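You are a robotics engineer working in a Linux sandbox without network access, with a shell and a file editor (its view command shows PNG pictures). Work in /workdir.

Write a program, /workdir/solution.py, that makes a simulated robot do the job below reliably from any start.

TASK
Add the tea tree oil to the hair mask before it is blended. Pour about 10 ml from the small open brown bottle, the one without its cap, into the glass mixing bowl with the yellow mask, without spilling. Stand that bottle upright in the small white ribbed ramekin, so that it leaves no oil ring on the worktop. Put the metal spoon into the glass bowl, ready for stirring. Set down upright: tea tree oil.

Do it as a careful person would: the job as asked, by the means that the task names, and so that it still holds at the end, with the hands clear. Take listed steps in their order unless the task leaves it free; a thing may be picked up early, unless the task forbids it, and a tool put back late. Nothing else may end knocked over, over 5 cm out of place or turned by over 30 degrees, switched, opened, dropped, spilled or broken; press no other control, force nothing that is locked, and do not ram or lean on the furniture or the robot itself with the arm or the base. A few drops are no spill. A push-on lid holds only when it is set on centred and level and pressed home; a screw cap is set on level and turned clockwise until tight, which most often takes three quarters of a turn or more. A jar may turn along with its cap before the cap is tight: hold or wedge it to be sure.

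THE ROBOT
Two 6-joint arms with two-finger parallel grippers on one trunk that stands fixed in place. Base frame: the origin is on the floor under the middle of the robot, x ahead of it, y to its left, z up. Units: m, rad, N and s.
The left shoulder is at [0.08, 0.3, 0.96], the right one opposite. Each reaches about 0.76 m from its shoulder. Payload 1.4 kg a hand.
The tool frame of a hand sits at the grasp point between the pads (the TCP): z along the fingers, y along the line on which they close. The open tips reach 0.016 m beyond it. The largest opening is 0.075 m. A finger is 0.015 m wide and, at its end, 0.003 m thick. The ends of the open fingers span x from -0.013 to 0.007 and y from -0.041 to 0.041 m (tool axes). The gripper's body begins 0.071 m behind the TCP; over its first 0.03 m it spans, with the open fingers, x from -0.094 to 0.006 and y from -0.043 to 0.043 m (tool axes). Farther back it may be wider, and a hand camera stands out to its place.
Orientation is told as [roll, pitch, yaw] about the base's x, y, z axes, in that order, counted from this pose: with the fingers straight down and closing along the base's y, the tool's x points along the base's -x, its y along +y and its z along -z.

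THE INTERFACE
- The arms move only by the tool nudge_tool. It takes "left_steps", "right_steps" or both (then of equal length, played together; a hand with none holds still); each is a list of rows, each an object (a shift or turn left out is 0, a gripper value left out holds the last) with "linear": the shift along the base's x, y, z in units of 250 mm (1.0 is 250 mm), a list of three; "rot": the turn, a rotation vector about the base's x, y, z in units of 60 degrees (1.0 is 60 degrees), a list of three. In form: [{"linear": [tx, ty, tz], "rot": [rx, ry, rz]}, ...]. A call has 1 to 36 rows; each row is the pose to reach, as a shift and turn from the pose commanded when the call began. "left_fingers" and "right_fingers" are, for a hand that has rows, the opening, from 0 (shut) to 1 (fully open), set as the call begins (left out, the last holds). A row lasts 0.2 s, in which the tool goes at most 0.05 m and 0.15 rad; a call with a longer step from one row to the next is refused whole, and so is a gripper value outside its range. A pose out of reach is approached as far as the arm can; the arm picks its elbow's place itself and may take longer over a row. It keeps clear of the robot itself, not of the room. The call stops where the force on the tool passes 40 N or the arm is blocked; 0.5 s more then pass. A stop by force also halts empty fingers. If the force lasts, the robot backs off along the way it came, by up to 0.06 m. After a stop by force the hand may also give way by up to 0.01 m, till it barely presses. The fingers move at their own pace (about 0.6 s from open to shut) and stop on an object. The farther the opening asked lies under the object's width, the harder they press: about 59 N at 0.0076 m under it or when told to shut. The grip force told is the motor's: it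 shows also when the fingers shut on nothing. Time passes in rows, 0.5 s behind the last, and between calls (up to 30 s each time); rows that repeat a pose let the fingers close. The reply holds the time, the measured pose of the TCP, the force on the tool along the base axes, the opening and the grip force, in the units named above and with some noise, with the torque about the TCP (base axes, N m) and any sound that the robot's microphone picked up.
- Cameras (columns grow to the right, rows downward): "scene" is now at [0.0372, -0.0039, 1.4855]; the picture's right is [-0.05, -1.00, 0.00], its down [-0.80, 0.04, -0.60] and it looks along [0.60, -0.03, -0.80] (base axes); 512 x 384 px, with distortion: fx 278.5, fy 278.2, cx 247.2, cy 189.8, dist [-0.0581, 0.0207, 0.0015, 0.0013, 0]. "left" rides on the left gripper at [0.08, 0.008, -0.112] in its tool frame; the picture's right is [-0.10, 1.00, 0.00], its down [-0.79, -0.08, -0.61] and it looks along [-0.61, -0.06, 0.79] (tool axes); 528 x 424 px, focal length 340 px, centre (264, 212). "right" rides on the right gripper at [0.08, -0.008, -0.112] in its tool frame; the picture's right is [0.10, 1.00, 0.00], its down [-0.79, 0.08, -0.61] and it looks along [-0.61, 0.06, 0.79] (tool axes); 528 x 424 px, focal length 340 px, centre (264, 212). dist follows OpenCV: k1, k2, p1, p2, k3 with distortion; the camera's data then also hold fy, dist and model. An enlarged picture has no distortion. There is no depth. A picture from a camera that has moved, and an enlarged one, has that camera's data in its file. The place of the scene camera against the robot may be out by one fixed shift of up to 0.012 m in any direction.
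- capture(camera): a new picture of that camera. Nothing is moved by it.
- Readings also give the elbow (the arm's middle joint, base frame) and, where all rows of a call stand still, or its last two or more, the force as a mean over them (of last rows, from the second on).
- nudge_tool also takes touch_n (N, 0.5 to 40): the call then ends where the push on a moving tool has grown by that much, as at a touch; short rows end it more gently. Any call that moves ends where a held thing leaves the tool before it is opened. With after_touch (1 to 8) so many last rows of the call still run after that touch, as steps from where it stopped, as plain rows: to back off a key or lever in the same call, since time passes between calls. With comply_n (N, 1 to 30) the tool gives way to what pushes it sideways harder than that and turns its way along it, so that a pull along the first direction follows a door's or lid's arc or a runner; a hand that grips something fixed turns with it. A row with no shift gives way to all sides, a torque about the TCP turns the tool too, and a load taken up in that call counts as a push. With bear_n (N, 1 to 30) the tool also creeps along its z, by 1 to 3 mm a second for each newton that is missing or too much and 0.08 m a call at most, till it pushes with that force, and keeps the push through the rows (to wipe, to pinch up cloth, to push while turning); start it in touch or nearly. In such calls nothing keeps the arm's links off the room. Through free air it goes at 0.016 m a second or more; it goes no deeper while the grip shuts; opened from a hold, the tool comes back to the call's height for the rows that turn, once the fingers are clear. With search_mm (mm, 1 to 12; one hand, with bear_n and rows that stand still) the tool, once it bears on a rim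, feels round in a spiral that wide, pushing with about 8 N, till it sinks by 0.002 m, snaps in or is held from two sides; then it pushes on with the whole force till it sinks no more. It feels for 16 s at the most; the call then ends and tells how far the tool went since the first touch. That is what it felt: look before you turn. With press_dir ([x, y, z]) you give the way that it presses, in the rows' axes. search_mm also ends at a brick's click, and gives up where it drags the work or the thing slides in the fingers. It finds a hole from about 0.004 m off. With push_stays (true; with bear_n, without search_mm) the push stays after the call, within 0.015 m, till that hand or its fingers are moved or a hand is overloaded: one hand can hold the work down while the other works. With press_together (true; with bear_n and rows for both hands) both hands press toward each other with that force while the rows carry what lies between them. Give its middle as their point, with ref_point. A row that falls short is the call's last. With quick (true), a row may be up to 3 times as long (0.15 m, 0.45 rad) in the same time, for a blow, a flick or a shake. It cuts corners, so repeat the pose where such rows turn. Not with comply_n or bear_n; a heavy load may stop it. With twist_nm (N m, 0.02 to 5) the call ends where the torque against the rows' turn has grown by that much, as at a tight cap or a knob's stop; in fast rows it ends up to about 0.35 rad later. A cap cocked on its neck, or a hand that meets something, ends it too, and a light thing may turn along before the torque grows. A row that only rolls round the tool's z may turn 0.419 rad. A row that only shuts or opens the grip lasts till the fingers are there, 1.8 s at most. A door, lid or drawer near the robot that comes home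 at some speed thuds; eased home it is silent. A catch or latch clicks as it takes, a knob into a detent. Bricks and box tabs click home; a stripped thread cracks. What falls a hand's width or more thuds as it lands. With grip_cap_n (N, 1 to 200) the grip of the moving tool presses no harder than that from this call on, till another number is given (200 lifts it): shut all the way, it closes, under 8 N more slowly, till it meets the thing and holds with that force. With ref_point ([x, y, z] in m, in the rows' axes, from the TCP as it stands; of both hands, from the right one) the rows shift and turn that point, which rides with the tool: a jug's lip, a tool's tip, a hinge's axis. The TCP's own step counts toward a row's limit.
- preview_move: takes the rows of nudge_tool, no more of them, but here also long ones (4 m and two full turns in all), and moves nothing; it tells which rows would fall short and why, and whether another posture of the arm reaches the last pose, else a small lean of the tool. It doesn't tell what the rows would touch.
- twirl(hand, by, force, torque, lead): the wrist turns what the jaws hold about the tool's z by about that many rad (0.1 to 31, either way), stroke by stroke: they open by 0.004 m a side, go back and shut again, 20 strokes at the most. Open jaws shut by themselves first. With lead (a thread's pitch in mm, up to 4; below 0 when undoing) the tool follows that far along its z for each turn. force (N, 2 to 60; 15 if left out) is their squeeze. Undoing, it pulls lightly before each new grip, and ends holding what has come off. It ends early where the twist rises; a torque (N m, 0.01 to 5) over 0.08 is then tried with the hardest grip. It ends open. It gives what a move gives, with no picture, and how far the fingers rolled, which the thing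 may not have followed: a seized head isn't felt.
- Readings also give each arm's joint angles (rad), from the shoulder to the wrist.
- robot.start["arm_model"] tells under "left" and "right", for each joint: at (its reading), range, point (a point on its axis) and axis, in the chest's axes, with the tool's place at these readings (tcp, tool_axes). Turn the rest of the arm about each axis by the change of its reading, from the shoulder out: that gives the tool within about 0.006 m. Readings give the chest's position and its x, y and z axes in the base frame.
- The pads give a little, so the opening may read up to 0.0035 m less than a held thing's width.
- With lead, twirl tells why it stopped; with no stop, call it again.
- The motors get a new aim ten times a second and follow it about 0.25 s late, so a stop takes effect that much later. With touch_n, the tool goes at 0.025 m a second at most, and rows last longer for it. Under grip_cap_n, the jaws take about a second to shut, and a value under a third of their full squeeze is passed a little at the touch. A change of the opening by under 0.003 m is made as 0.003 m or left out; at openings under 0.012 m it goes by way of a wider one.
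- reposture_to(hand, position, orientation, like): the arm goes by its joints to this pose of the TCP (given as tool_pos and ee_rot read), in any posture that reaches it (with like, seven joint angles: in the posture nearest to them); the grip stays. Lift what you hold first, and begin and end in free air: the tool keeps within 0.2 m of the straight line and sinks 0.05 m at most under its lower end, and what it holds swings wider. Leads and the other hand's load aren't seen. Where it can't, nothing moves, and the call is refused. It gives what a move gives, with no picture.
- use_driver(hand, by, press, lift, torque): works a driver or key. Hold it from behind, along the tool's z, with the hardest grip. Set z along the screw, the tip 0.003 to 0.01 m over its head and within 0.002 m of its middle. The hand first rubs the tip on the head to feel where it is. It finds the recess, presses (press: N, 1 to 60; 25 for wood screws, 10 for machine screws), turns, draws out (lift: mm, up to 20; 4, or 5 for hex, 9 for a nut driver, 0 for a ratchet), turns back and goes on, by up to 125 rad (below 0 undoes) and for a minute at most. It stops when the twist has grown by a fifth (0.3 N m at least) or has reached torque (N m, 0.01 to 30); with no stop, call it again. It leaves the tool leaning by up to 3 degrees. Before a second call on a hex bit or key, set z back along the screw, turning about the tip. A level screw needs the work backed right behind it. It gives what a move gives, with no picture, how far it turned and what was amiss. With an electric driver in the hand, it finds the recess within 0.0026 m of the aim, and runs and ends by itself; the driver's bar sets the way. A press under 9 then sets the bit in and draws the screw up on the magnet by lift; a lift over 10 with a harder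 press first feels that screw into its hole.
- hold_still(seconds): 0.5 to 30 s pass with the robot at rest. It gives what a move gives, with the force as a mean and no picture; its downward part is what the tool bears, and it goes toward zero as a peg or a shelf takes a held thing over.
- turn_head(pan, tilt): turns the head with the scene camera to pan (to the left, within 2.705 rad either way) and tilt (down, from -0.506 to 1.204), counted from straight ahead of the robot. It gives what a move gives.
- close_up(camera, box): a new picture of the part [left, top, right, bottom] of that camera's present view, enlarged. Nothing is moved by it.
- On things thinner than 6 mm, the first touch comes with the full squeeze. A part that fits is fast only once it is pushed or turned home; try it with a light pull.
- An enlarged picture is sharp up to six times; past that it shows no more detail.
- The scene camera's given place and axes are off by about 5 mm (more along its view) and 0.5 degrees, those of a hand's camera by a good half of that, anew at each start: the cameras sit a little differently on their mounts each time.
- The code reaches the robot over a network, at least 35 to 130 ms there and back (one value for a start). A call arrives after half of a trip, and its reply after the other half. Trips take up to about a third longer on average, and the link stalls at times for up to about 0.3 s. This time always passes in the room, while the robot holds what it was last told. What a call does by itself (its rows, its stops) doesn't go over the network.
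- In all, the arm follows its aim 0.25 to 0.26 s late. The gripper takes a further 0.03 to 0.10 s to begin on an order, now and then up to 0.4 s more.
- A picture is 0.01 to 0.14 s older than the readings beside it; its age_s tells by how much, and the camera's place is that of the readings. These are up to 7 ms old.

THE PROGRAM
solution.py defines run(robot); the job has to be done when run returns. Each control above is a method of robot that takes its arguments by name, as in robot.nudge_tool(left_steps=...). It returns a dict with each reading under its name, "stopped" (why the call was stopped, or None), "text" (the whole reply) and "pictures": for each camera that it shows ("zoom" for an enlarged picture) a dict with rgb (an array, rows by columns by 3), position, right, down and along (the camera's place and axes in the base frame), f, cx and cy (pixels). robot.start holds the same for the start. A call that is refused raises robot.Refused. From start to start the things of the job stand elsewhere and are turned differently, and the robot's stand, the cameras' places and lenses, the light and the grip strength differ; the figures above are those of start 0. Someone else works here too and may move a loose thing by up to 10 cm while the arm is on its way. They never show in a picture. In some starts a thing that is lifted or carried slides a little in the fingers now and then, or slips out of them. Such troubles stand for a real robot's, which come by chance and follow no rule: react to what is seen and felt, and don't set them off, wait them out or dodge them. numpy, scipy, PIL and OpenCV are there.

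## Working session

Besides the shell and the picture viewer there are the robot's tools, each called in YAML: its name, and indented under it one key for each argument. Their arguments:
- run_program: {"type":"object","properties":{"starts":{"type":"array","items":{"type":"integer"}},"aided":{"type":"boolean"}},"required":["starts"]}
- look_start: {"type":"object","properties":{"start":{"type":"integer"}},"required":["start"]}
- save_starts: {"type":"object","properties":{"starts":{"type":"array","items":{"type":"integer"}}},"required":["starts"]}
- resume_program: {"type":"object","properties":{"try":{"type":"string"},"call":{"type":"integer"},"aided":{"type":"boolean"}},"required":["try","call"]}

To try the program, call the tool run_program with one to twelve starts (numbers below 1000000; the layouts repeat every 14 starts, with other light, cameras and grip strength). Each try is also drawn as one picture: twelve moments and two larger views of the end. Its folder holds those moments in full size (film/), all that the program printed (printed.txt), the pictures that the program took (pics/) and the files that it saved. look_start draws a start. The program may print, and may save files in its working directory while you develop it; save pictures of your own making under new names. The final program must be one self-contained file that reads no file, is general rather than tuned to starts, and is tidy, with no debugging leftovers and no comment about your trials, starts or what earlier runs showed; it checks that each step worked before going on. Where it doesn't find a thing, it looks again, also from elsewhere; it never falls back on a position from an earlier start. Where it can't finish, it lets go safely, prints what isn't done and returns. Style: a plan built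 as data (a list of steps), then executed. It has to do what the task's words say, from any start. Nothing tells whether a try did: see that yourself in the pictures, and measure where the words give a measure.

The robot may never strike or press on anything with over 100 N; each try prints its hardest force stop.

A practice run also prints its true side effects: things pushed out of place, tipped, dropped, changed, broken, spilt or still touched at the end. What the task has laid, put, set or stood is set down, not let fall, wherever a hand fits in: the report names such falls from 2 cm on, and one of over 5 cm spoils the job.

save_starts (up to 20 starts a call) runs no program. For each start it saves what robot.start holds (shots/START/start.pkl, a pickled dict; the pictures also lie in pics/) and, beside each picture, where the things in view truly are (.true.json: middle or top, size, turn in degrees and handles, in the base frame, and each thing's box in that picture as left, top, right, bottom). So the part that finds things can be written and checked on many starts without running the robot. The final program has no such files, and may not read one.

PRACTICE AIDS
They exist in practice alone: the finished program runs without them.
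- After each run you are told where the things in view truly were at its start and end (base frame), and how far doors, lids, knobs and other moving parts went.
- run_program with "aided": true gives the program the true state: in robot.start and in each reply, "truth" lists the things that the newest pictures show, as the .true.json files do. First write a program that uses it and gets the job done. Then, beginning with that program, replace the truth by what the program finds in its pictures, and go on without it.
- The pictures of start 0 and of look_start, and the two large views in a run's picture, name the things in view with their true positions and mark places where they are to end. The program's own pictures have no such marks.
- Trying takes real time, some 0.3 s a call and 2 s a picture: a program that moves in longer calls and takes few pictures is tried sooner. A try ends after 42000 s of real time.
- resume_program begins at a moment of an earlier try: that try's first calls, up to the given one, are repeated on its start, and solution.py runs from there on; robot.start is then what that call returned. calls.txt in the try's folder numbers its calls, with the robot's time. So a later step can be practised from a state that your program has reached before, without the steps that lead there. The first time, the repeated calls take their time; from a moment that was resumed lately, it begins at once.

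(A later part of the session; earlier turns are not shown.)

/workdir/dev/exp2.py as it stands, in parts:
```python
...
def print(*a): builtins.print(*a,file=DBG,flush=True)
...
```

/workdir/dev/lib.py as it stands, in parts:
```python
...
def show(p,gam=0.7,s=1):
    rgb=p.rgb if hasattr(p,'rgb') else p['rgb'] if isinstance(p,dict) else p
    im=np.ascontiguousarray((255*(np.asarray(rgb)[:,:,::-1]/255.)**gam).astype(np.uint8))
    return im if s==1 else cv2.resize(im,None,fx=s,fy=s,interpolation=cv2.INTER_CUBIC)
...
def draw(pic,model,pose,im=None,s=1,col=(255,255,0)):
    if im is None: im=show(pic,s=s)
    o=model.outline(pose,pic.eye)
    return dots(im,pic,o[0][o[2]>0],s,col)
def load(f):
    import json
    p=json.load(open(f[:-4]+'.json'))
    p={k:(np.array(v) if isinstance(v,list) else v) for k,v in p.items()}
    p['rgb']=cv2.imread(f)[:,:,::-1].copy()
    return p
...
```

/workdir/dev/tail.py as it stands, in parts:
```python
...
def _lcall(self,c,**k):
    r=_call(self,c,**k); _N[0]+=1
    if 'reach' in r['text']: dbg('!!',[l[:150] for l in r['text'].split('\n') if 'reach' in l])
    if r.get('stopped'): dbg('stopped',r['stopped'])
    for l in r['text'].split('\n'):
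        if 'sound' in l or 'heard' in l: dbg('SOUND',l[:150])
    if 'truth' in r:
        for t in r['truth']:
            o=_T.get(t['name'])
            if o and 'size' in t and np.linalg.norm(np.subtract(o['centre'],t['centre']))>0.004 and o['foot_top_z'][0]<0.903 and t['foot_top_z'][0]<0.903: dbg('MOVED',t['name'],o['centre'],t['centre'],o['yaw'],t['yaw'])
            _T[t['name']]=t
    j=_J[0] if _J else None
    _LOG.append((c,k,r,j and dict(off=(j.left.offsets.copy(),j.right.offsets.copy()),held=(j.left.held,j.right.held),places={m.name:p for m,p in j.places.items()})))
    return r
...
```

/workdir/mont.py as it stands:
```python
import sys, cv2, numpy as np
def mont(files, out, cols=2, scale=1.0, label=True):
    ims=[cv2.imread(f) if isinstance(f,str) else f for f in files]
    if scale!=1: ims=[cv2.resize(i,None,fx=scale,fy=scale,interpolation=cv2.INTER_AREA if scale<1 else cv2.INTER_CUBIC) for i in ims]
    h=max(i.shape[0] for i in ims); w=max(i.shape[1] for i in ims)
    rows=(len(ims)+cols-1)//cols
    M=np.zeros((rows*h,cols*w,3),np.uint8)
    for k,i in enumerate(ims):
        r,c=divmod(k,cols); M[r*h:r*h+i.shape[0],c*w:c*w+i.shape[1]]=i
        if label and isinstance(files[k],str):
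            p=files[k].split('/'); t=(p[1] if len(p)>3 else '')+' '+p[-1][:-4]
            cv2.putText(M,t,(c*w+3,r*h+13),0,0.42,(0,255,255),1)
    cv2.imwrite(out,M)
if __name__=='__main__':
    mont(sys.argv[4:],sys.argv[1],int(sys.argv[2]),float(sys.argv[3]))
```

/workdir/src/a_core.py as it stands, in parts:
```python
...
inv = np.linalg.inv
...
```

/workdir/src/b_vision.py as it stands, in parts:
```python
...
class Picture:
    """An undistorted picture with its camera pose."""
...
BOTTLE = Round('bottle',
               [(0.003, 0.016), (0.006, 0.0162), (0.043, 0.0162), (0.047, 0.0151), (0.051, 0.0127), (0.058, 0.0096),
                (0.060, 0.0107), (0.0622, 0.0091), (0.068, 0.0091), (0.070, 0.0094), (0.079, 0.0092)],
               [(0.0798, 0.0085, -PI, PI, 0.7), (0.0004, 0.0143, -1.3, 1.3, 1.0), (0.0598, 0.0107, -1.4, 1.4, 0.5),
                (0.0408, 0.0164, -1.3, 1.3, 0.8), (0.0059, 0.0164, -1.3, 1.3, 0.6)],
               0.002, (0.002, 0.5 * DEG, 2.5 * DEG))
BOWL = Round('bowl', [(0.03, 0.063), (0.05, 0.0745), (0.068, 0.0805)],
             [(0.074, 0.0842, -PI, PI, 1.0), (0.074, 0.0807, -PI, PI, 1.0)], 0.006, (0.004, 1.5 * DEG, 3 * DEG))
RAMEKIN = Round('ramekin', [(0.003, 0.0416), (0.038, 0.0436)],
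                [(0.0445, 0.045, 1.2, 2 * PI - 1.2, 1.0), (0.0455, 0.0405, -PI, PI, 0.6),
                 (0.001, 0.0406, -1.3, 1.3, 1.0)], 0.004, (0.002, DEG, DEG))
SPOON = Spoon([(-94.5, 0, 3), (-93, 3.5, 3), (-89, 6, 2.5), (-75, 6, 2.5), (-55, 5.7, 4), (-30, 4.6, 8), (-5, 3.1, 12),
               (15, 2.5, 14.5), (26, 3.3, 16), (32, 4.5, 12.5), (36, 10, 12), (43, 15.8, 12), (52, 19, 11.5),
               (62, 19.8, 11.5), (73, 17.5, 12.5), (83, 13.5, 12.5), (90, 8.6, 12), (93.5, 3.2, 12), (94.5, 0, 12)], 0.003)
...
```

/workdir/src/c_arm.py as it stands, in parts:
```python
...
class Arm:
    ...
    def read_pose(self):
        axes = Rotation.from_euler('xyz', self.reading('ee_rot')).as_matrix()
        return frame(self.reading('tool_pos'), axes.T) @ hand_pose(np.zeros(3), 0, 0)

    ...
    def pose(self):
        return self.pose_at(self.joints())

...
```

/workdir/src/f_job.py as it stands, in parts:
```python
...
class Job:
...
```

run_program:
  starts: [0,4]
  aided: true

```text
start 0: the program ran to its end; ended at 235 s after 120 calls; force stops 0; side effects: none; picture: runs/011_start0/film.png
truly, at the start (base frame, m): tea tree oil bottle middle [0.544, 0.037, 0.94], turned 18.0 degrees; glass mixing bowl middle [0.528, -0.124, 0.937], turned 174.0 degrees; ramekin middle [0.543, 0.285, 0.923], turned 140.0 degrees; spoon middle [0.513, -0.382, 0.909], turned 162.0 degrees; lid middle [0.45, 0.1, 0.909], turned -90.0 degrees; silicone spatula middle [0.668, 0.26, 0.906], turned -87.0 degrees; top left kitchen unit drawer middle [0.628, 0.478, 0.77], slid to 0.0 (shut 0.0, open 0.475); middle kitchen unit cupboard door middle [0.429, -0.371, 0.505], turned to 0.0 degrees (shut 0.0, open 94.0); hand mixer middle [0.704, -0.383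, 0.988], turned -88.0 degrees; left beater middle [0.674, -0.258, 1.051], turned 90.0 degrees; right beater middle [0.717, -0.258, 1.051], turned 90.0 degrees; second left kitchen unit drawer middle [0.628, 0.478, 0.628], slid to 0.0 (shut 0.0, open 0.475)
truly, at the end (base frame, m): tea tree oil bottle middle [0.554, 0.285, 0.948], turned 46.0 degrees; glass mixing bowl middle [0.528, -0.124, 0.937], turned 174.0 degrees; ramekin middle [0.543, 0.285, 0.923], turned 140.0 degrees; spoon middle [0.572, -0.106, 0.957], turned -162.0 degrees; comb middle [0.46, -0.86, 0.902], turned -95.0 degrees
truly, parts that move: top left kitchen unit drawer slides from 0 (shut) to 475 (open) mm: 0 at the start, 0 to 0 on the way, 0 at the end; middle kitchen unit cupboard door turns from 0 (shut) to 94 (open) degrees: 0 at the start, 0 to 0 on the way, 0 at the end; second left kitchen unit drawer slides from 0 (shut) to 475 (open) mm: 0 at the start, 0 to 0 on the way, 0 at the end; kitchen scale tare button slides from 0 (shut) to 2 (open) mm: -0 at the start, -0 to -0 on the way, -0 at the end; left mixer spindle turns from 0 (shut) to 360 (open) degrees: -0 at the start, -0 to -0 on the way, -0 at the end; right mixer spindle turns from 0 (shut) to 360 (open) degrees: 0 at the start, 0 to 0 on the way, 0 at the end; mixer eject button slides from 0 (shut) to 7 (open) mm: -0 at the start, -0 to -0 on the way, -0 at the end; mixer speed slider slides from 0 (shut) to 24 (open) mm: -0 at the start, -0 to -0 on the way, -0 at the end
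Done: about 9.3 ml poured, the bottle stands in the ramekin, the spoon lies in the bowl.

start 4: the program ran to its end; ended at 297 s after 147 calls; force stops 1, the hardest at 50 N; side effects: none; picture: runs/011_start4/film.png
truly, at the start (base frame, m): tea tree oil bottle middle [0.619, 0.017, 0.94], turned -102.0 degrees; glass mixing bowl middle [0.517, -0.169, 0.937], turned 9.0 degrees; ramekin middle [0.549, 0.301, 0.923], turned -11.0 degrees; lid middle [0.45, 0.1, 0.909], turned -90.0 degrees; silicone spatula middle [0.668, 0.26, 0.906], turned -87.0 degrees; top left kitchen unit drawer middle [0.628, 0.478, 0.77], slid to 0.0 (shut 0.0, open 0.475); middle kitchen unit cupboard door middle [0.429, -0.371, 0.505], turned to 0.0 degrees (shut 0.0, open 94.0); hand mixer middle [0.704, -0.383, 0.988], turned -88.0 degrees; left beater middle [0.674, -0.258, 1.051], turned 90.0 degrees; right beater middle [0.717, -0.258, 1.051], turned 90.0 degrees; second left kitchen unit drawer middle [0.628, 0.478, 0.628], slid to 0.0 (shut 0.0, open 0.475)
truly, at the end (base frame, m): tea tree oil bottle middle [0.556, 0.296, 0.948], turned -60.0 degrees; glass mixing bowl middle [0.496, -0.176, 0.937], turned 7.0 degrees; ramekin middle [0.549, 0.301, 0.923], turned -11.0 degrees; spoon middle [0.458, -0.178, 0.954], turned 18.0 degrees; comb middle [0.46, -0.86, 0.902], turned -95.0 degrees
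truly, parts that move: top left kitchen unit drawer slides from 0 (shut) to 475 (open) mm: 0 at the start, 0 to 0 on the way, 0 at the end; middle kitchen unit cupboard door turns from 0 (shut) to 94 (open) degrees: 0 at the start, 0 to 0 on the way, 0 at the end; second left kitchen unit drawer slides from 0 (shut) to 475 (open) mm: 0 at the start, 0 to 0 on the way, 0 at the end; left mixer spindle turns from 0 (shut) to 360 (open) degrees: -0 at the start, -0 to -0 on the way, -0 at the end; right mixer spindle turns from 0 (shut) to 360 (open) degrees: 0 at the start, 0 to 0 on the way, 0 at the end; kitchen scale tare button slides from 0 (shut) to 2 (open) mm: -0 at the start, -0 to -0 on the way, -0 at the end; mixer speed slider slides from 0 (shut) to 24 (open) mm: -0 at the start, -0 to -0 on the way, -0 at the end; mixer eject button slides from 0 (shut) to 7 (open) mm: -0 at the start, -0 to -0 on the way, -0 at the end
Could not lay the spoon in the bowl: the right arm was stopped: stopped in row 9 (right hand): the force on the tool passed its limit at 50 N (the readings are from after the stop); the commanded pose is now the measured one.
Done: about 10.0 ml poured, the bottle stands in the ramekin, the spoon lies in the bowl.
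```

```bash
cd /workdir; cat runs/011_start0/dbg.txt; echo; grep -n -A60 "STEP stand" runs/011_start4/dbg.txt | cut -c1-200
```

```text
[0] STEP pick up the open bottle t=0
[10]   fit bottle 0.74 shown 1.00 d [-7.4  0.4  7.5] rot [0. 0. 0.] err [12.  -2.4  7.4] tilt 0
[11]   fit bowl 0.86 shown 1.00 d [-11.8   1.   11.2] rot [0. 0. 0.] err [ 8.4 -1.1 11.2] tilt 0
[12]   fit ramekin 0.95 shown 1.00 d [-12.8  -8.1  14.5] rot [0. 0. 0.] err [ 3.9 -7.3 14.2] tilt 0
[13] fingers ('left', (0.064,), 0.064)
[14] MOVED egg [0.83, 0.34, 0.928] [0.83, 0.381, 0.927] -83.0 84.0
[15] MOVED egg [0.83, 0.381, 0.927] [0.83, 0.34, 0.928] 84.0 -83.0
[15] MOVED egg [0.83, 0.34, 0.928] [0.83, 0.381, 0.927] -83.0 84.0
[15]   fit ramekin 0.89 shown 1.00 d [ 8.   4.9 15.9] rot [ 1.6 -4.9 -0. ] err [12.  -2.4 15.6] tilt 0
[15] learn ('left', array([ 0. ,  0.6,  1.2,  2.4, -1.3,  0.5]))
[17]   fit bowl 0.64 shown 1.00 d [-20.3 -21.5   7.5] rot [-2.4 -1.9 -0.1] err [-11.9 -22.6   7.5] tilt 0
[17] learn ('left', array([ 0.1,  0.7,  1.4,  2.9, -1.3,  0.3]))
[18] MOVED egg [0.83, 0.381, 0.927] [0.83, 0.34, 0.928] 84.0 -83.0
[19]   fit bottle 0.62 shown 1.00 d [-20.3 -13.2  -7.6] rot [-0.5  1.8 -0. ] err [ -8.4 -15.6  -7.7] tilt 0
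[19] learn ('left', array([ 0.5,  0.2,  1.2,  3. , -0.8, -0.9]))
[19]   best bring the hand there 0.27 -30.0
[21]   fit bottle 0.69 shown 1.00 d [-6.   0.1  3.6] rot [-0.  -1.4 -0. ] err [-14.1 -16.2   2.4] tilt 0
[21] learn ('left', array([ 0.7,  0.2,  1.4,  3.1, -0.8, -0.1]))
[23]   fit bottle 0.61 shown 1.00 d [-4.2  2.7  3.7] rot [ 0.3 -2.   0. ] err [-20.9 -14.6   3.8] tilt 0
[23] learn ('left', array([ 0.9,  0.3,  1.6,  3.3, -0.3,  1.4]))
[26]   fit bottle 0.55 shown 1.00 d [-0.4  0.5 -1.6] rot [-0.4 -0.1  0. ] err [-23.3 -13.8  -1.4] tilt 0
[26] learn ('left', array([ 0.9,  0.2,  1.7,  3.3, -0.3,  1.2]))
[28] fingers ('left', (0, 40), 0.0306)
[31]   fit bottle 0.63 shown 1.00 d [-1.4  0.7 -1.3] rot [-0.2  0.2  0. ] err [-21.3 -15.7   0.2] tilt 2
[31] STEP read the level of the oil t=56
[34]   fit bottle 0.63 shown 1.00 d [-1.1 -1.4 -0.4] rot [ 0.1  0.4 -0. ] err [-23.9 -15.3  -2. ] tilt 1
[34]   level 49.0 conf 64.0 29.100000000000012
[34]   level 49.0 conf 64.0 29.100000000000012
[34] STEP pour 10 ml into the bowl t=65
[34]   best pour into the bowl 0.25 [-154, 50, array([-8.6,  8.4, -0. ])]
[36]   mask [-8.  8.  0.]
[41] tip aim 80.4 got 80.9
[45]   fit bottle 0.58 shown 1.00 d [-0.8  0.2  0.2] rot [0.  0.1 0. ] err [-23.5 -14.1  -1.9] tilt 2
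[45]   level 37.8 conf 27.8 22.326875000000015
[45]   level 37.8 conf 27.8 22.326875000000015
[47]   mask [-8.  8.  0.]
[52] tip aim 83.6 got 83.2
[56]   fit bottle 0.56 shown 1.00 d [-0.7 -0.2 -0.1] rot [0.  0.1 0. ] err [-23.5 -14.6  -1.1] tilt 1
[56]   level 33.8 conf 26.0 19.756875000000015
[56]   level 33.8 conf 26.0 19.756875000000015
[56] STEP stand the bottle in the ramekin t=126
[57] MOVED egg [0.83, 0.34, 0.928] [0.83, 0.381, 0.927] -83.0 84.0
[58] MOVED egg [0.83, 0.381, 0.927] [0.83, 0.34, 0.928] 84.0 -83.0
[58] MOVED egg [0.83, 0.34, 0.928] [0.83, 0.381, 0.927] -83.0 84.0
[59] MOVED egg [0.83, 0.381, 0.927] [0.83, 0.34, 0.928] 84.0 -83.0
[59] MOVED egg [0.83, 0.34, 0.928] [0.83, 0.381, 0.927] -83.0 84.0
[59]   fit ramekin 0.63 shown 0.89 d [-6.6  0.6  2.6] rot [0.  0.8 0. ] err [-14.7  -8.    3. ] tilt 0
[59] learn ('left', array([ 0.9,  0.6,  1.9,  2.6, -0.3,  1.2]))
[60] MOVED egg [0.83, 0.381, 0.927] [0.83, 0.34, 0.928] 84.0 -83.0
[60] MOVED egg [0.83, 0.34, 0.928] [0.83, 0.381, 0.927] -83.0 84.0
[60]   fit bottle 0.52 shown 1.00 d [-1.6  0.1  0.5] rot [-0.4  0.   0.2] err [-7.9 -9.  -5.5] tilt 29
[60]   best bring the hand there -0.22 -3.0
[61] MOVED egg [0.83, 0.381, 0.927] [0.83, 0.34, 0.928] 84.0 -83.0
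[61] MOVED egg [0.83, 0.34, 0.928] [0.83, 0.381, 0.927] -83.0 84.0
[62] MOVED egg [0.83, 0.381, 0.927] [0.83, 0.34, 0.928] 84.0 -83.0
[62] MOVED egg [0.83, 0.34, 0.928] [0.83, 0.381, 0.927] -83.0 84.0
[62]   fit ramekin 0.52 shown 0.71 d [-3.7 -1.   0. ] rot [ 0.3 -2.1 -0. ] err [-14.6  -8.8   0.4] tilt 0
[63] MOVED egg [0.83, 0.381, 0.927] [0.83, 0.34, 0.928] 84.0 -83.0
[63] MOVED egg [0.83, 0.34, 0.928] [0.83, 0.381, 0.927] -83.0 84.0
[64] MOVED egg [0.83, 0.381, 0.927] [0.83, 0.34, 0.928] 84.0 -83.0
[64] MOVED egg [0.83, 0.34, 0.928] [0.83, 0.381, 0.927] -83.0 84.0
[64]   fit ramekin 0.43 shown 0.61 d [ 0.5 -2.6 -2.8] rot [ 0.2 -2.7 -0. ] err [-14.1 -11.3  -2.4] tilt 0
[65] MOVED egg [0.83, 0.381, 0.927] [0.83, 0.34, 0.928] 84.0 -83.0
[65] MOVED egg [0.83, 0.34, 0.928] [0.83, 0.381, 0.927] -83.0 84.0
[66] MOVED egg [0.83, 0.381, 0.927] [0.83, 0.34, 0.928] 84.0 -83.0
[66] MOVED egg [0.83, 0.34, 0.928] [0.83, 0.381, 0.927] -83.0 84.0
[67] MOVED egg [0.83, 0.381, 0.927] [0.83, 0.34, 0.928] 84.0 -83.0
[67] MOVED egg [0.83, 0.34, 0.928] [0.83, 0.381, 0.927] -83.0 84.0
[68] MOVED egg [0.83, 0.381, 0.927] [0.83, 0.34, 0.928] 84.0 -83.0
[68] MOVED egg [0.83, 0.34, 0.928] [0.83, 0.381, 0.927] -83.0 84.0
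[68] lower (False, [0.5266, 0.2737, 0.9457], [-0.3, 1.0, 1.9])
[69] MOVED egg [0.83, 0.381, 0.927] [0.83, 0.34, 0.928] 84.0 -83.0
[69] MOVED egg [0.83, 0.34, 0.928] [0.83, 0.381, 0.927] -83.0 84.0
[69] fingers ('left', (0.042,), 0.0425)
[70] MOVED egg [0.83, 0.381, 0.927] [0.83, 0.34, 0.928] 84.0 -83.0
[70] MOVED egg [0.83, 0.34, 0.928] [0.83, 0.381, 0.927] -83.0 84.0
[71] MOVED egg [0.83, 0.381, 0.927] [0.83, 0.34, 0.928] 84.0 -83.0
[71] MOVED egg [0.83, 0.34, 0.928] [0.83, 0.381, 0.927] -83.0 84.0
[71] STEP pick up the spoon t=155
[72] MOVED egg [0.83, 0.381, 0.927] [0.83, 0.34, 0.928] 84.0 -83.0
[72] MOVED egg [0.83, 0.34, 0.928] [0.83, 0.381, 0.927] -83.0 84.0
[79]   fit spoon 0.81 shown 1.00 d [-8.8  6.8 12.3] rot [ 0.   0.  -2.8] err [ 8.7  2.2 13.3] tilt 0
[80]   fit bowl 0.86 shown 1.00 d [-11.6   1.   11.3] rot [0. 0. 0.] err [ 8.6 -1.1 11.3] tilt 0
[81]   fit ramekin 0.88 shown 1.00 d [-13.6  -8.7  15.7] rot [0. 0. 0.] err [ 3.1 -7.8 15.5] tilt 0
[82] fingers ('right', (0.035,), 0.035)
[84]   fit bowl 0.64 shown 1.00 d [-9.4 -0.5  5.1] rot [-2.3 -0.3 -0.1] err [-0.8 -1.6  5.1] tilt 0
[84] learn ('right', array([ 0. ,  0.4,  0.3, -0. , -1.2,  0.7]))
[86]   fit spoon 0.51 shown 0.85 d [-13.4   2.    1.1] rot [0.3 1.  1.1] err [-4.6  4.3  2.1] tilt 0
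[86] learn ('right', array([ 0. ,  0.5,  0.3, -0.2, -1.2,  0.7]))
[86]   best move the spoon 0.85 [-0.24, 0.0, -0.97]
[88]   fit spoon 0.52 shown 0.77 d [ 3.1 -0.5 -4.2] rot [ 0.   0.1 -0.3] err [-1.   3.6 -2.7] tilt 0
[90]   fit spoon 0.59 shown 0.81 d [-1.8  1.5  1.5] rot [0.1 0.4 0.5] err [-2.8  5.1 -1.2] tilt 0
[94] stopped stopped in row 3 (right hand): the force on the tool changed by as much as was asked; the commanded pose now lies on the row's line, as far along as the tool got
[94] lower (True, [0.4944, -0.3729, 0.9218], [1.6, 1.6, 0.2])
[96] fingers ('right', (0, 25), 0.0053)
[99] STEP lay the spoon in the bowl t=203
[101]   fit bowl 0.36 shown 1.00 d [ 6.5  2.1 -1.5] rot [ 0.6 -2.9 -0. ] err [ 1.7  7.9 -1.1] tilt 0
[101] learn ('right', array([ 0. ,  0.3,  0.2,  0.2, -1.4,  0.8]))
[101]   best lay the spoon in the bowl 0.56 [0.59, 0.23, -0.78]
[103]   mask [-4. -4.  0.]
[106]   mask [  0. -20.   0.]
[109] fingers ('right', (0.025,), 0.0253)
[111] STEP check the result with the hands clear t=223
[119]   fit bowl 0.81 shown 1.00 d [-11.3   2.   10.8] rot [0. 0. 0.] err [ 9.  -1.5 10.8] tilt 0
[120]   fit ramekin 0.88 shown 1.00 d [-13.4  -8.5  15.5] rot [0. 0. 0.] err [ 3.3 -7.7 15.3] tilt 0

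44:[65] STEP stand the bottle in the ramekin t=164
45-[66] MOVED egg [0.83, 0.34, 0.928] [0.83, 0.381, 0.927] -83.0 84.0
46-[67] MOVED egg [0.83, 0.381, 0.927] [0.83, 0.34, 0.928] 84.0 -83.0
47-[67] MOVED egg [0.83, 0.34, 0.928] [0.83, 0.381, 0.927] -83.0 84.0
48-[68] MOVED egg [0.83, 0.381, 0.927] [0.83, 0.34, 0.928] 84.0 -83.0
49-[68] MOVED egg [0.83, 0.34, 0.928] [0.83, 0.381, 0.927] -83.0 84.0
50-[68]   fit ramekin 0.69 shown 0.96 d [ 0.1  3.6 -2.4] rot [1.9 2.7 0. ] err [-1.8 -2.3 -2.5] tilt 0
51-[68] learn ('left', array([ 0.4,  0.5,  0.7, -1.2, -1. ,  0.2]))
52-[69] MOVED egg [0.83, 0.381, 0.927] [0.83, 0.34, 0.928] 84.0 -83.0
53-[69] MOVED egg [0.83, 0.34, 0.928] [0.83, 0.381, 0.927] -83.0 84.0
54-[69]   fit bottle 0.57 shown 1.00 d [ 0.8 -3.9 -0.2] rot [ 0.1 -0.  -0.1] err [ 5.3 -8.9 -0.4] tilt 27
55-[69]   best bring the hand there -0.37 -1.0
56-[70] MOVED egg [0.83, 0.381, 0.927] [0.83, 0.34, 0.928] 84.0 -83.0
57-[70] MOVED egg [0.83, 0.34, 0.928] [0.83, 0.381, 0.927] -83.0 84.0
58-[71] MOVED egg [0.83, 0.381, 0.927] [0.83, 0.34, 0.928] 84.0 -83.0
59-[71] MOVED egg [0.83, 0.34, 0.928] [0.83, 0.381, 0.927] -83.0 84.0
60-[71]   fit ramekin 0.54 shown 0.71 d [-5.  -2.8  5.9] rot [-0.6 -2.9 -0. ] err [  3.1 -12.    6.4] tilt 0
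61-[72] MOVED egg [0.83, 0.381, 0.927] [0.83, 0.34, 0.928] 84.0 -83.0
62-[72] MOVED egg [0.83, 0.34, 0.928] [0.83, 0.381, 0.927] -83.0 84.0
63-[73] MOVED egg [0.83, 0.381, 0.927] [0.83, 0.34, 0.928] 84.0 -83.0
64-[73] MOVED egg [0.83, 0.34, 0.928] [0.83, 0.381, 0.927] -83.0 84.0
65-[73]   fit ramekin 0.45 shown 0.60 d [ 0.1 -1.  -3.3] rot [-0.7 -3.6 -0. ] err [  3.1 -13.    3. ] tilt 0
66-[74] MOVED egg [0.83, 0.381, 0.927] [0.83, 0.34, 0.928] 84.0 -83.0
67-[74] MOVED egg [0.83, 0.34, 0.928] [0.83, 0.381, 0.927] -83.0 84.0
68-[75] MOVED egg [0.83, 0.381, 0.927] [0.83, 0.34, 0.928] 84.0 -83.0
69-[75] MOVED egg [0.83, 0.34, 0.928] [0.83, 0.381, 0.927] -83.0 84.0
70-[76] MOVED egg [0.83, 0.381, 0.927] [0.83, 0.34, 0.928] 84.0 -83.0
71-[76] MOVED egg [0.83, 0.34, 0.928] [0.83, 0.381, 0.927] -83.0 84.0
72-[77] stopped stopped in row 4 (left hand): the force on the tool changed by as much as was asked; the commanded pose now lies on the row's line, as far along as the tool got
73-[77] MOVED egg [0.83, 0.381, 0.927] [0.83, 0.34, 0.928] 84.0 -83.0
74-[77] MOVED egg [0.83, 0.34, 0.928] [0.83, 0.381, 0.927] -83.0 84.0
75-[77] lower (True, [0.5493, 0.2883, 0.9561], [-0.9, 0.0, 0.1])
76-[78] MOVED egg [0.83, 0.381, 0.927] [0.83, 0.34, 0.928] 84.0 -83.0
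77-[78] MOVED egg [0.83, 0.34, 0.928] [0.83, 0.381, 0.927] -83.0 84.0
78-[78] fingers ('left', (0.042,), 0.0421)
79-[79] MOVED egg [0.83, 0.381, 0.927] [0.83, 0.34, 0.928] 84.0 -83.0
80-[79] MOVED egg [0.83, 0.34, 0.928] [0.83, 0.381, 0.927] -83.0 84.0
81-[80] MOVED egg [0.83, 0.381, 0.927] [0.83, 0.34, 0.928] 84.0 -83.0
82-[80] MOVED egg [0.83, 0.34, 0.928] [0.83, 0.381, 0.927] -83.0 84.0
83-[80] STEP pick up the spoon t=191
84-[81] MOVED egg [0.83, 0.381, 0.927] [0.83, 0.34, 0.928] 84.0 -83.0
85-[81] MOVED egg [0.83, 0.34, 0.928] [0.83, 0.381, 0.927] -83.0 84.0
86-[88]   fit spoon 0.80 shown 1.00 d [-5.6  4.8  6.5] rot [0.  0.  0.5] err [-2.6 -5.5  7.5] tilt 0
87-[89]   fit bowl 0.86 shown 1.00 d [-0.2  2.9  2.6] rot [0. 0. 0.] err [-2.7 -7.6  2.6] tilt 0
88-[90]   fit ramekin 0.89 shown 1.00 d [-4.9 -2.5  4.7] rot [0. 0. 0.] err [ -8.1 -13.3   4.5] tilt 0
89-[91] fingers ('right', (0.035,), 0.035)
90-[93]   fit bowl 0.63 shown 1.00 d [  3.4   7.1 -10.6] rot [-3.   1.  -0.1] err [  0.7  -0.6 -10.6] tilt 0
91-[93] learn ('right', array([-0.1, -0.6, -0.6, -0.3, -1.5,  0.9]))
92-[95]   fit spoon 0.68 shown 1.00 d [ 7.1 14.7  4.2] rot [-0.1 -0.   3.8] err [4.4 9.2 5.2] tilt 0
93-[95] learn ('right', array([-0.1, -0.1, -0.5, -0.6, -1.5,  0.9]))
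94-[95]   best move the spoon 0.76 [0.71, 0.0, -0.71]
95-[97]   fit spoon 0.50 shown 0.79 d [18.8 -9.8 -3.5] rot [-0. -0. -1.] err [24.7 -1.1 -1.1] tilt 0
96-[99]   fit spoon 0.55 shown 0.95 d [29.4 -7.3 -7.4] rot [-0.7 -2.2  2. ] err [54.1 -8.4 -8.5] tilt 0
97-[99] learn ('right', array([-0.1, -0.8, -0.8, -0.4, -1.3,  0.9]))
98-[100] MOVED spoon [0.501, -0.388, 0.909] [0.505, -0.388, 0.909] -19.0 -18.0
99-[104] stopped stopped in row 5 (right hand): the force on the tool changed by as much as was asked; the commanded pose now lies on the row's line, as far along as the tool got
100-[104] lower (True, [0.5516, -0.3956, 0.9236], [-0.8, 0.3, -0.1])
101-[106] MOVED spoon [0.509, -0.388, 0.909] [0.525, -0.392, 0.909] -17.0 -18.0
102-[106] fingers ('right', (0, 25), 0.0061)
103-[107] MOVED spoon [0.525, -0.392, 0.909] [0.521, -0.392, 0.916] -18.0 -18.0
104-[109] STEP lay the spoon in the bowl t=237
```

View /workdir/runs/011_start4/film.png

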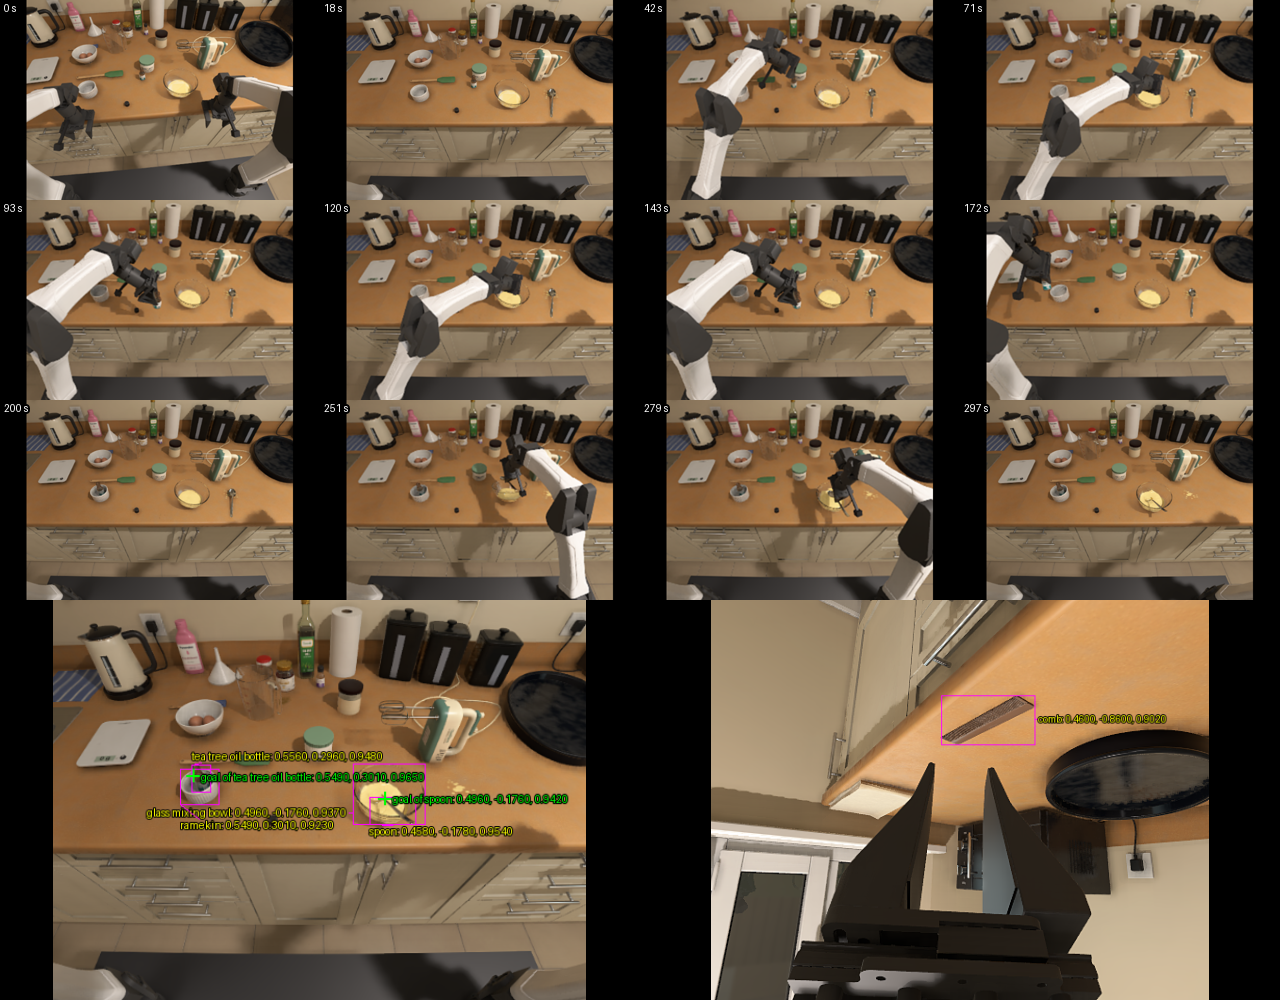

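```bash
cd /workdir; sed -i "s/if o and 'size' in t and/if o and t['name']!='egg' and 'size' in t and/" dev/tail.py; cat >> dev/lib.py <<'E'

MODELS={m.name:m for m in (BOTTLE,BOWL,RAMEKIN,SPOON)}
class Run:
    def __init__(s,d):
        s.d=d=glob.glob('/workdir/runs/'+d)[0]; s.log=pickle.load(open(d+'/log.pkl','rb')); s.fits=pickle.load(open(d+'/fits.pkl','rb'))
        class Rb: start=s.log[0][2]
        s.job=Job(Rb)
    def at(s,n):
        j=s.job
        for c,k,r,x in s.log[:n+1]: j.link.state.update(r)
        x=s.log[n][3]; j.left.offsets,j.right.offsets=x['off']; j.left.held,j.right.held=x['held']; j.places={MODELS[k]:v for k,v in x['places'].items()}
        return j
    def pic(s,n):
        c,k,r,x=s.log[n]; j=s.at(n); data=list(r['pictures'].values())[0]
        if k['camera']=='scene': return Picture(data)
        a=getattr(j,k['camera']); return Picture(data,a.pose()@inv(a.read_pose()))
    def shots(s,a=0,b=9999,cam=None): return [n for n,(c,k,r,x) in enumerate(s.log) if a<=n<=b and c in('capture','close_up') and (cam is None or k['camera'] in cam)]
    def im(s,n,guess=False):
        p=s.pic(n); im=show(p,0.85)
        for m,name,pp,g,f,sc in s.fits:
            if m==n:
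                if guess: draw(p,MODELS[name],g,im,col=(255,0,255))
                draw(p,MODELS[name],f,im); cv2.putText(im,'%.2f'%sc,(60,20),0,0.6,(0,255,255),2)
        cv2.putText(im,str(n),(5,20),0,0.6,(0,255,255),2); return im
    def truth(s,n,name):
        for c,k,r,x in s.log[:n+1][::-1]:
            for t in r.get('truth',[]):
                if name in t['name']: return t
E
cat > dev/see.py <<'E'
from lib import *
r=Run(sys.argv[1]); ns=r.shots(int(sys.argv[2]),int(sys.argv[3]),sys.argv[4] if len(sys.argv)>4 else 'left right')
mont([r.im(n) for n in ns],'tmp/a.png',4,float(sys.argv[5]) if len(sys.argv)>5 else 0.9)
E
grep -v egg runs/011_start4/dbg.txt | grep -A40 "STEP lay" | cut -c1-200; python3 dev/see.py 011_start4 92 140
```

```text
[109] STEP lay the spoon in the bowl t=237
[111]   fit bowl 0.41 shown 1.00 d [ 64.7   0.6 -36.4] rot [  1.7 -12.    0.5] err [ 67.7  10.9 -36.4] tilt 0
[111] learn ('right', array([ 0.2, -1.5, -3.2, -0.5, -2.2,  1.1]))
[111]   best lay the spoon in the bowl 0.46 [0.41, 0.12, -0.91]
[113]   mask [ -4. -12.   0.]
[114] MOVED glass mixing bowl [0.517, -0.169, 0.937] [0.525, -0.167, 0.944] 9.0 9.0
[115] MOVED glass mixing bowl [0.525, -0.167, 0.944] [0.536, -0.163, 0.951] 9.0 9.0
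[116] stopped stopped in row 9 (right hand): the force on the tool passed its limit at 50 N (the readings are from after the stop); the commanded pose is now the measured one
[116] MOVED glass mixing bowl [0.536, -0.163, 0.951] [0.514, -0.171, 0.957] 9.0 5.0
[116] TROUBLE Trouble('the right arm was stopped: stopped in row 9 (right hand): the force on the tool passed its limit at 50 N (the readings are from after the stop); the commanded pose is now the me
[117] MOVED glass mixing bowl [0.514, -0.171, 0.957] [0.496, -0.176, 0.937] 5.0 7.0
[119] STEP lay the spoon in the bowl t=264
[125]   fit bowl 0.88 shown 1.00 d [-3.6 -0.9  2.8] rot [0. 0. 0.] err [-2.9 -8.1  2.8] tilt 0
[126]   fit ramekin 0.88 shown 1.00 d [-5.  -2.6  4.8] rot [0. 0. 0.] err [ -8.2 -13.4   4.6] tilt 0
[128]   fit bowl 0.45 shown 1.00 d [15.1 26.8 29.4] rot [ 0.8 -2.  -0. ] err [12.2 18.7 29.4] tilt 0
[128] learn ('right', array([ 0.4, -1.2, -1.6, -0.7, -1.8,  0.7]))
[128]   best lay the spoon in the bowl 0.46 [0.4, 0.13, -0.91]
[130]   mask [16. -4.  0.]
[134]   mask [16. -4.  0.]
[137] fingers ('right', (0.025,), 0.0253)
[138] MOVED spoon [0.452, -0.181, 0.957] [0.458, -0.178, 0.954] 17.0 18.0
[139] STEP check the result with the hands clear t=287
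[146]   fit bowl 0.83 shown 1.00 d [-3.6 -0.9  2.8] rot [0. 0. 0.] err [-2.9 -8.2  2.8] tilt 0
[147]   fit ramekin 0.88 shown 1.00 d [-4.9 -2.5  4.6] rot [0. 0. 0.] err [ -8.  -13.3   4.4] tilt 0
```

View /workdir/tmp/a.png

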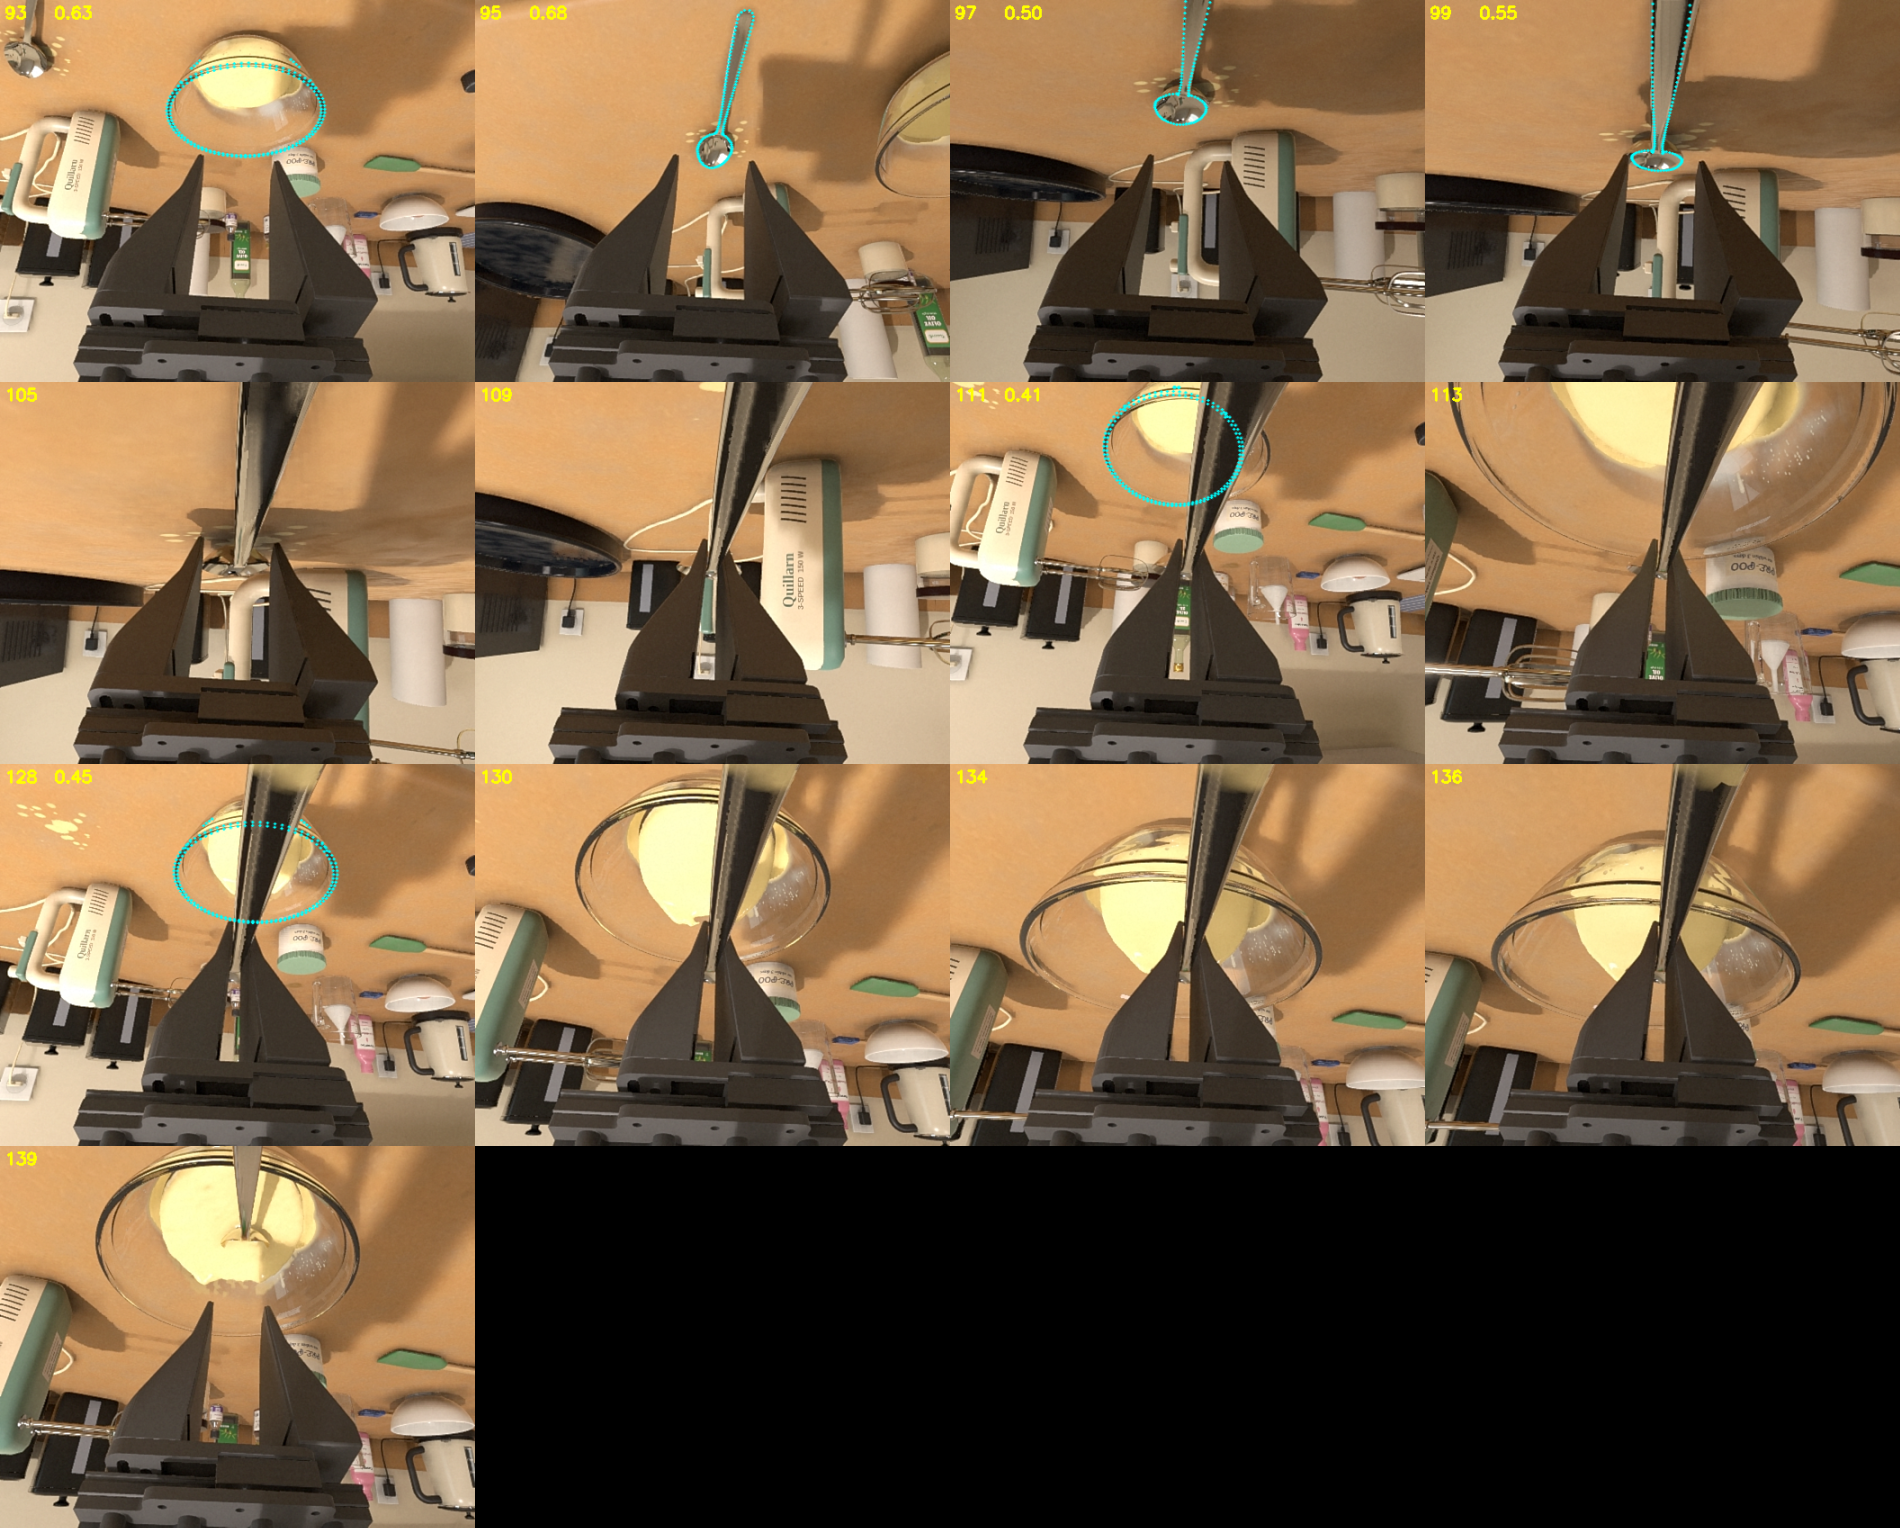

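```bash
cd /workdir; cat > dev/v8.py <<'E'
from lib import *
for d,a,b in (('011_start0',64,71),('011_start4',73,80)):
    r=Run(d)
    for n in range(a,b):
        j=r.at(n); t=r.truth(n,'tea tree'); c,k,rep,x=r.log[n]
        print(n,c,len(k.get('left_steps',[])),j.left.pose()[:3,3]*1000,t['centre'],t['foot_top_z'],t['tilt'],rep['left_ft_force'],rep['t'])
r=Run('011_start4'); print(r.log[77][2]['text'][:600])
r=Run('011_start0')
for n in range(90,112):
    j=r.at(n); t=r.truth(n,'spoon'); c,k,rep,x=r.log[n]
    print(n,c,len(k.get('right_steps',[])),j.right.pose()[:3,3]*1000,t['centre'],t['foot_top_z'],t['tilt'],rep['right_ft_force'],rep['right_opening'])
E
python3 dev/v8.py; python3 dev/see.py 011_start0 57 112
```

```text
Traceback (most recent call last):
  File "/workdir/dev/v8.py", line 6, in <module>
    print(n,c,len(k.get('left_steps',[])),j.left.pose()[:3,3]*1000,t['centre'],t['foot_top_z'],t['tilt'],rep['left_ft_force'],rep['t'])
                                                                                                         ~~~^^^^^^^^^^^^^^^^^
KeyError: 'left_ft_force'
```

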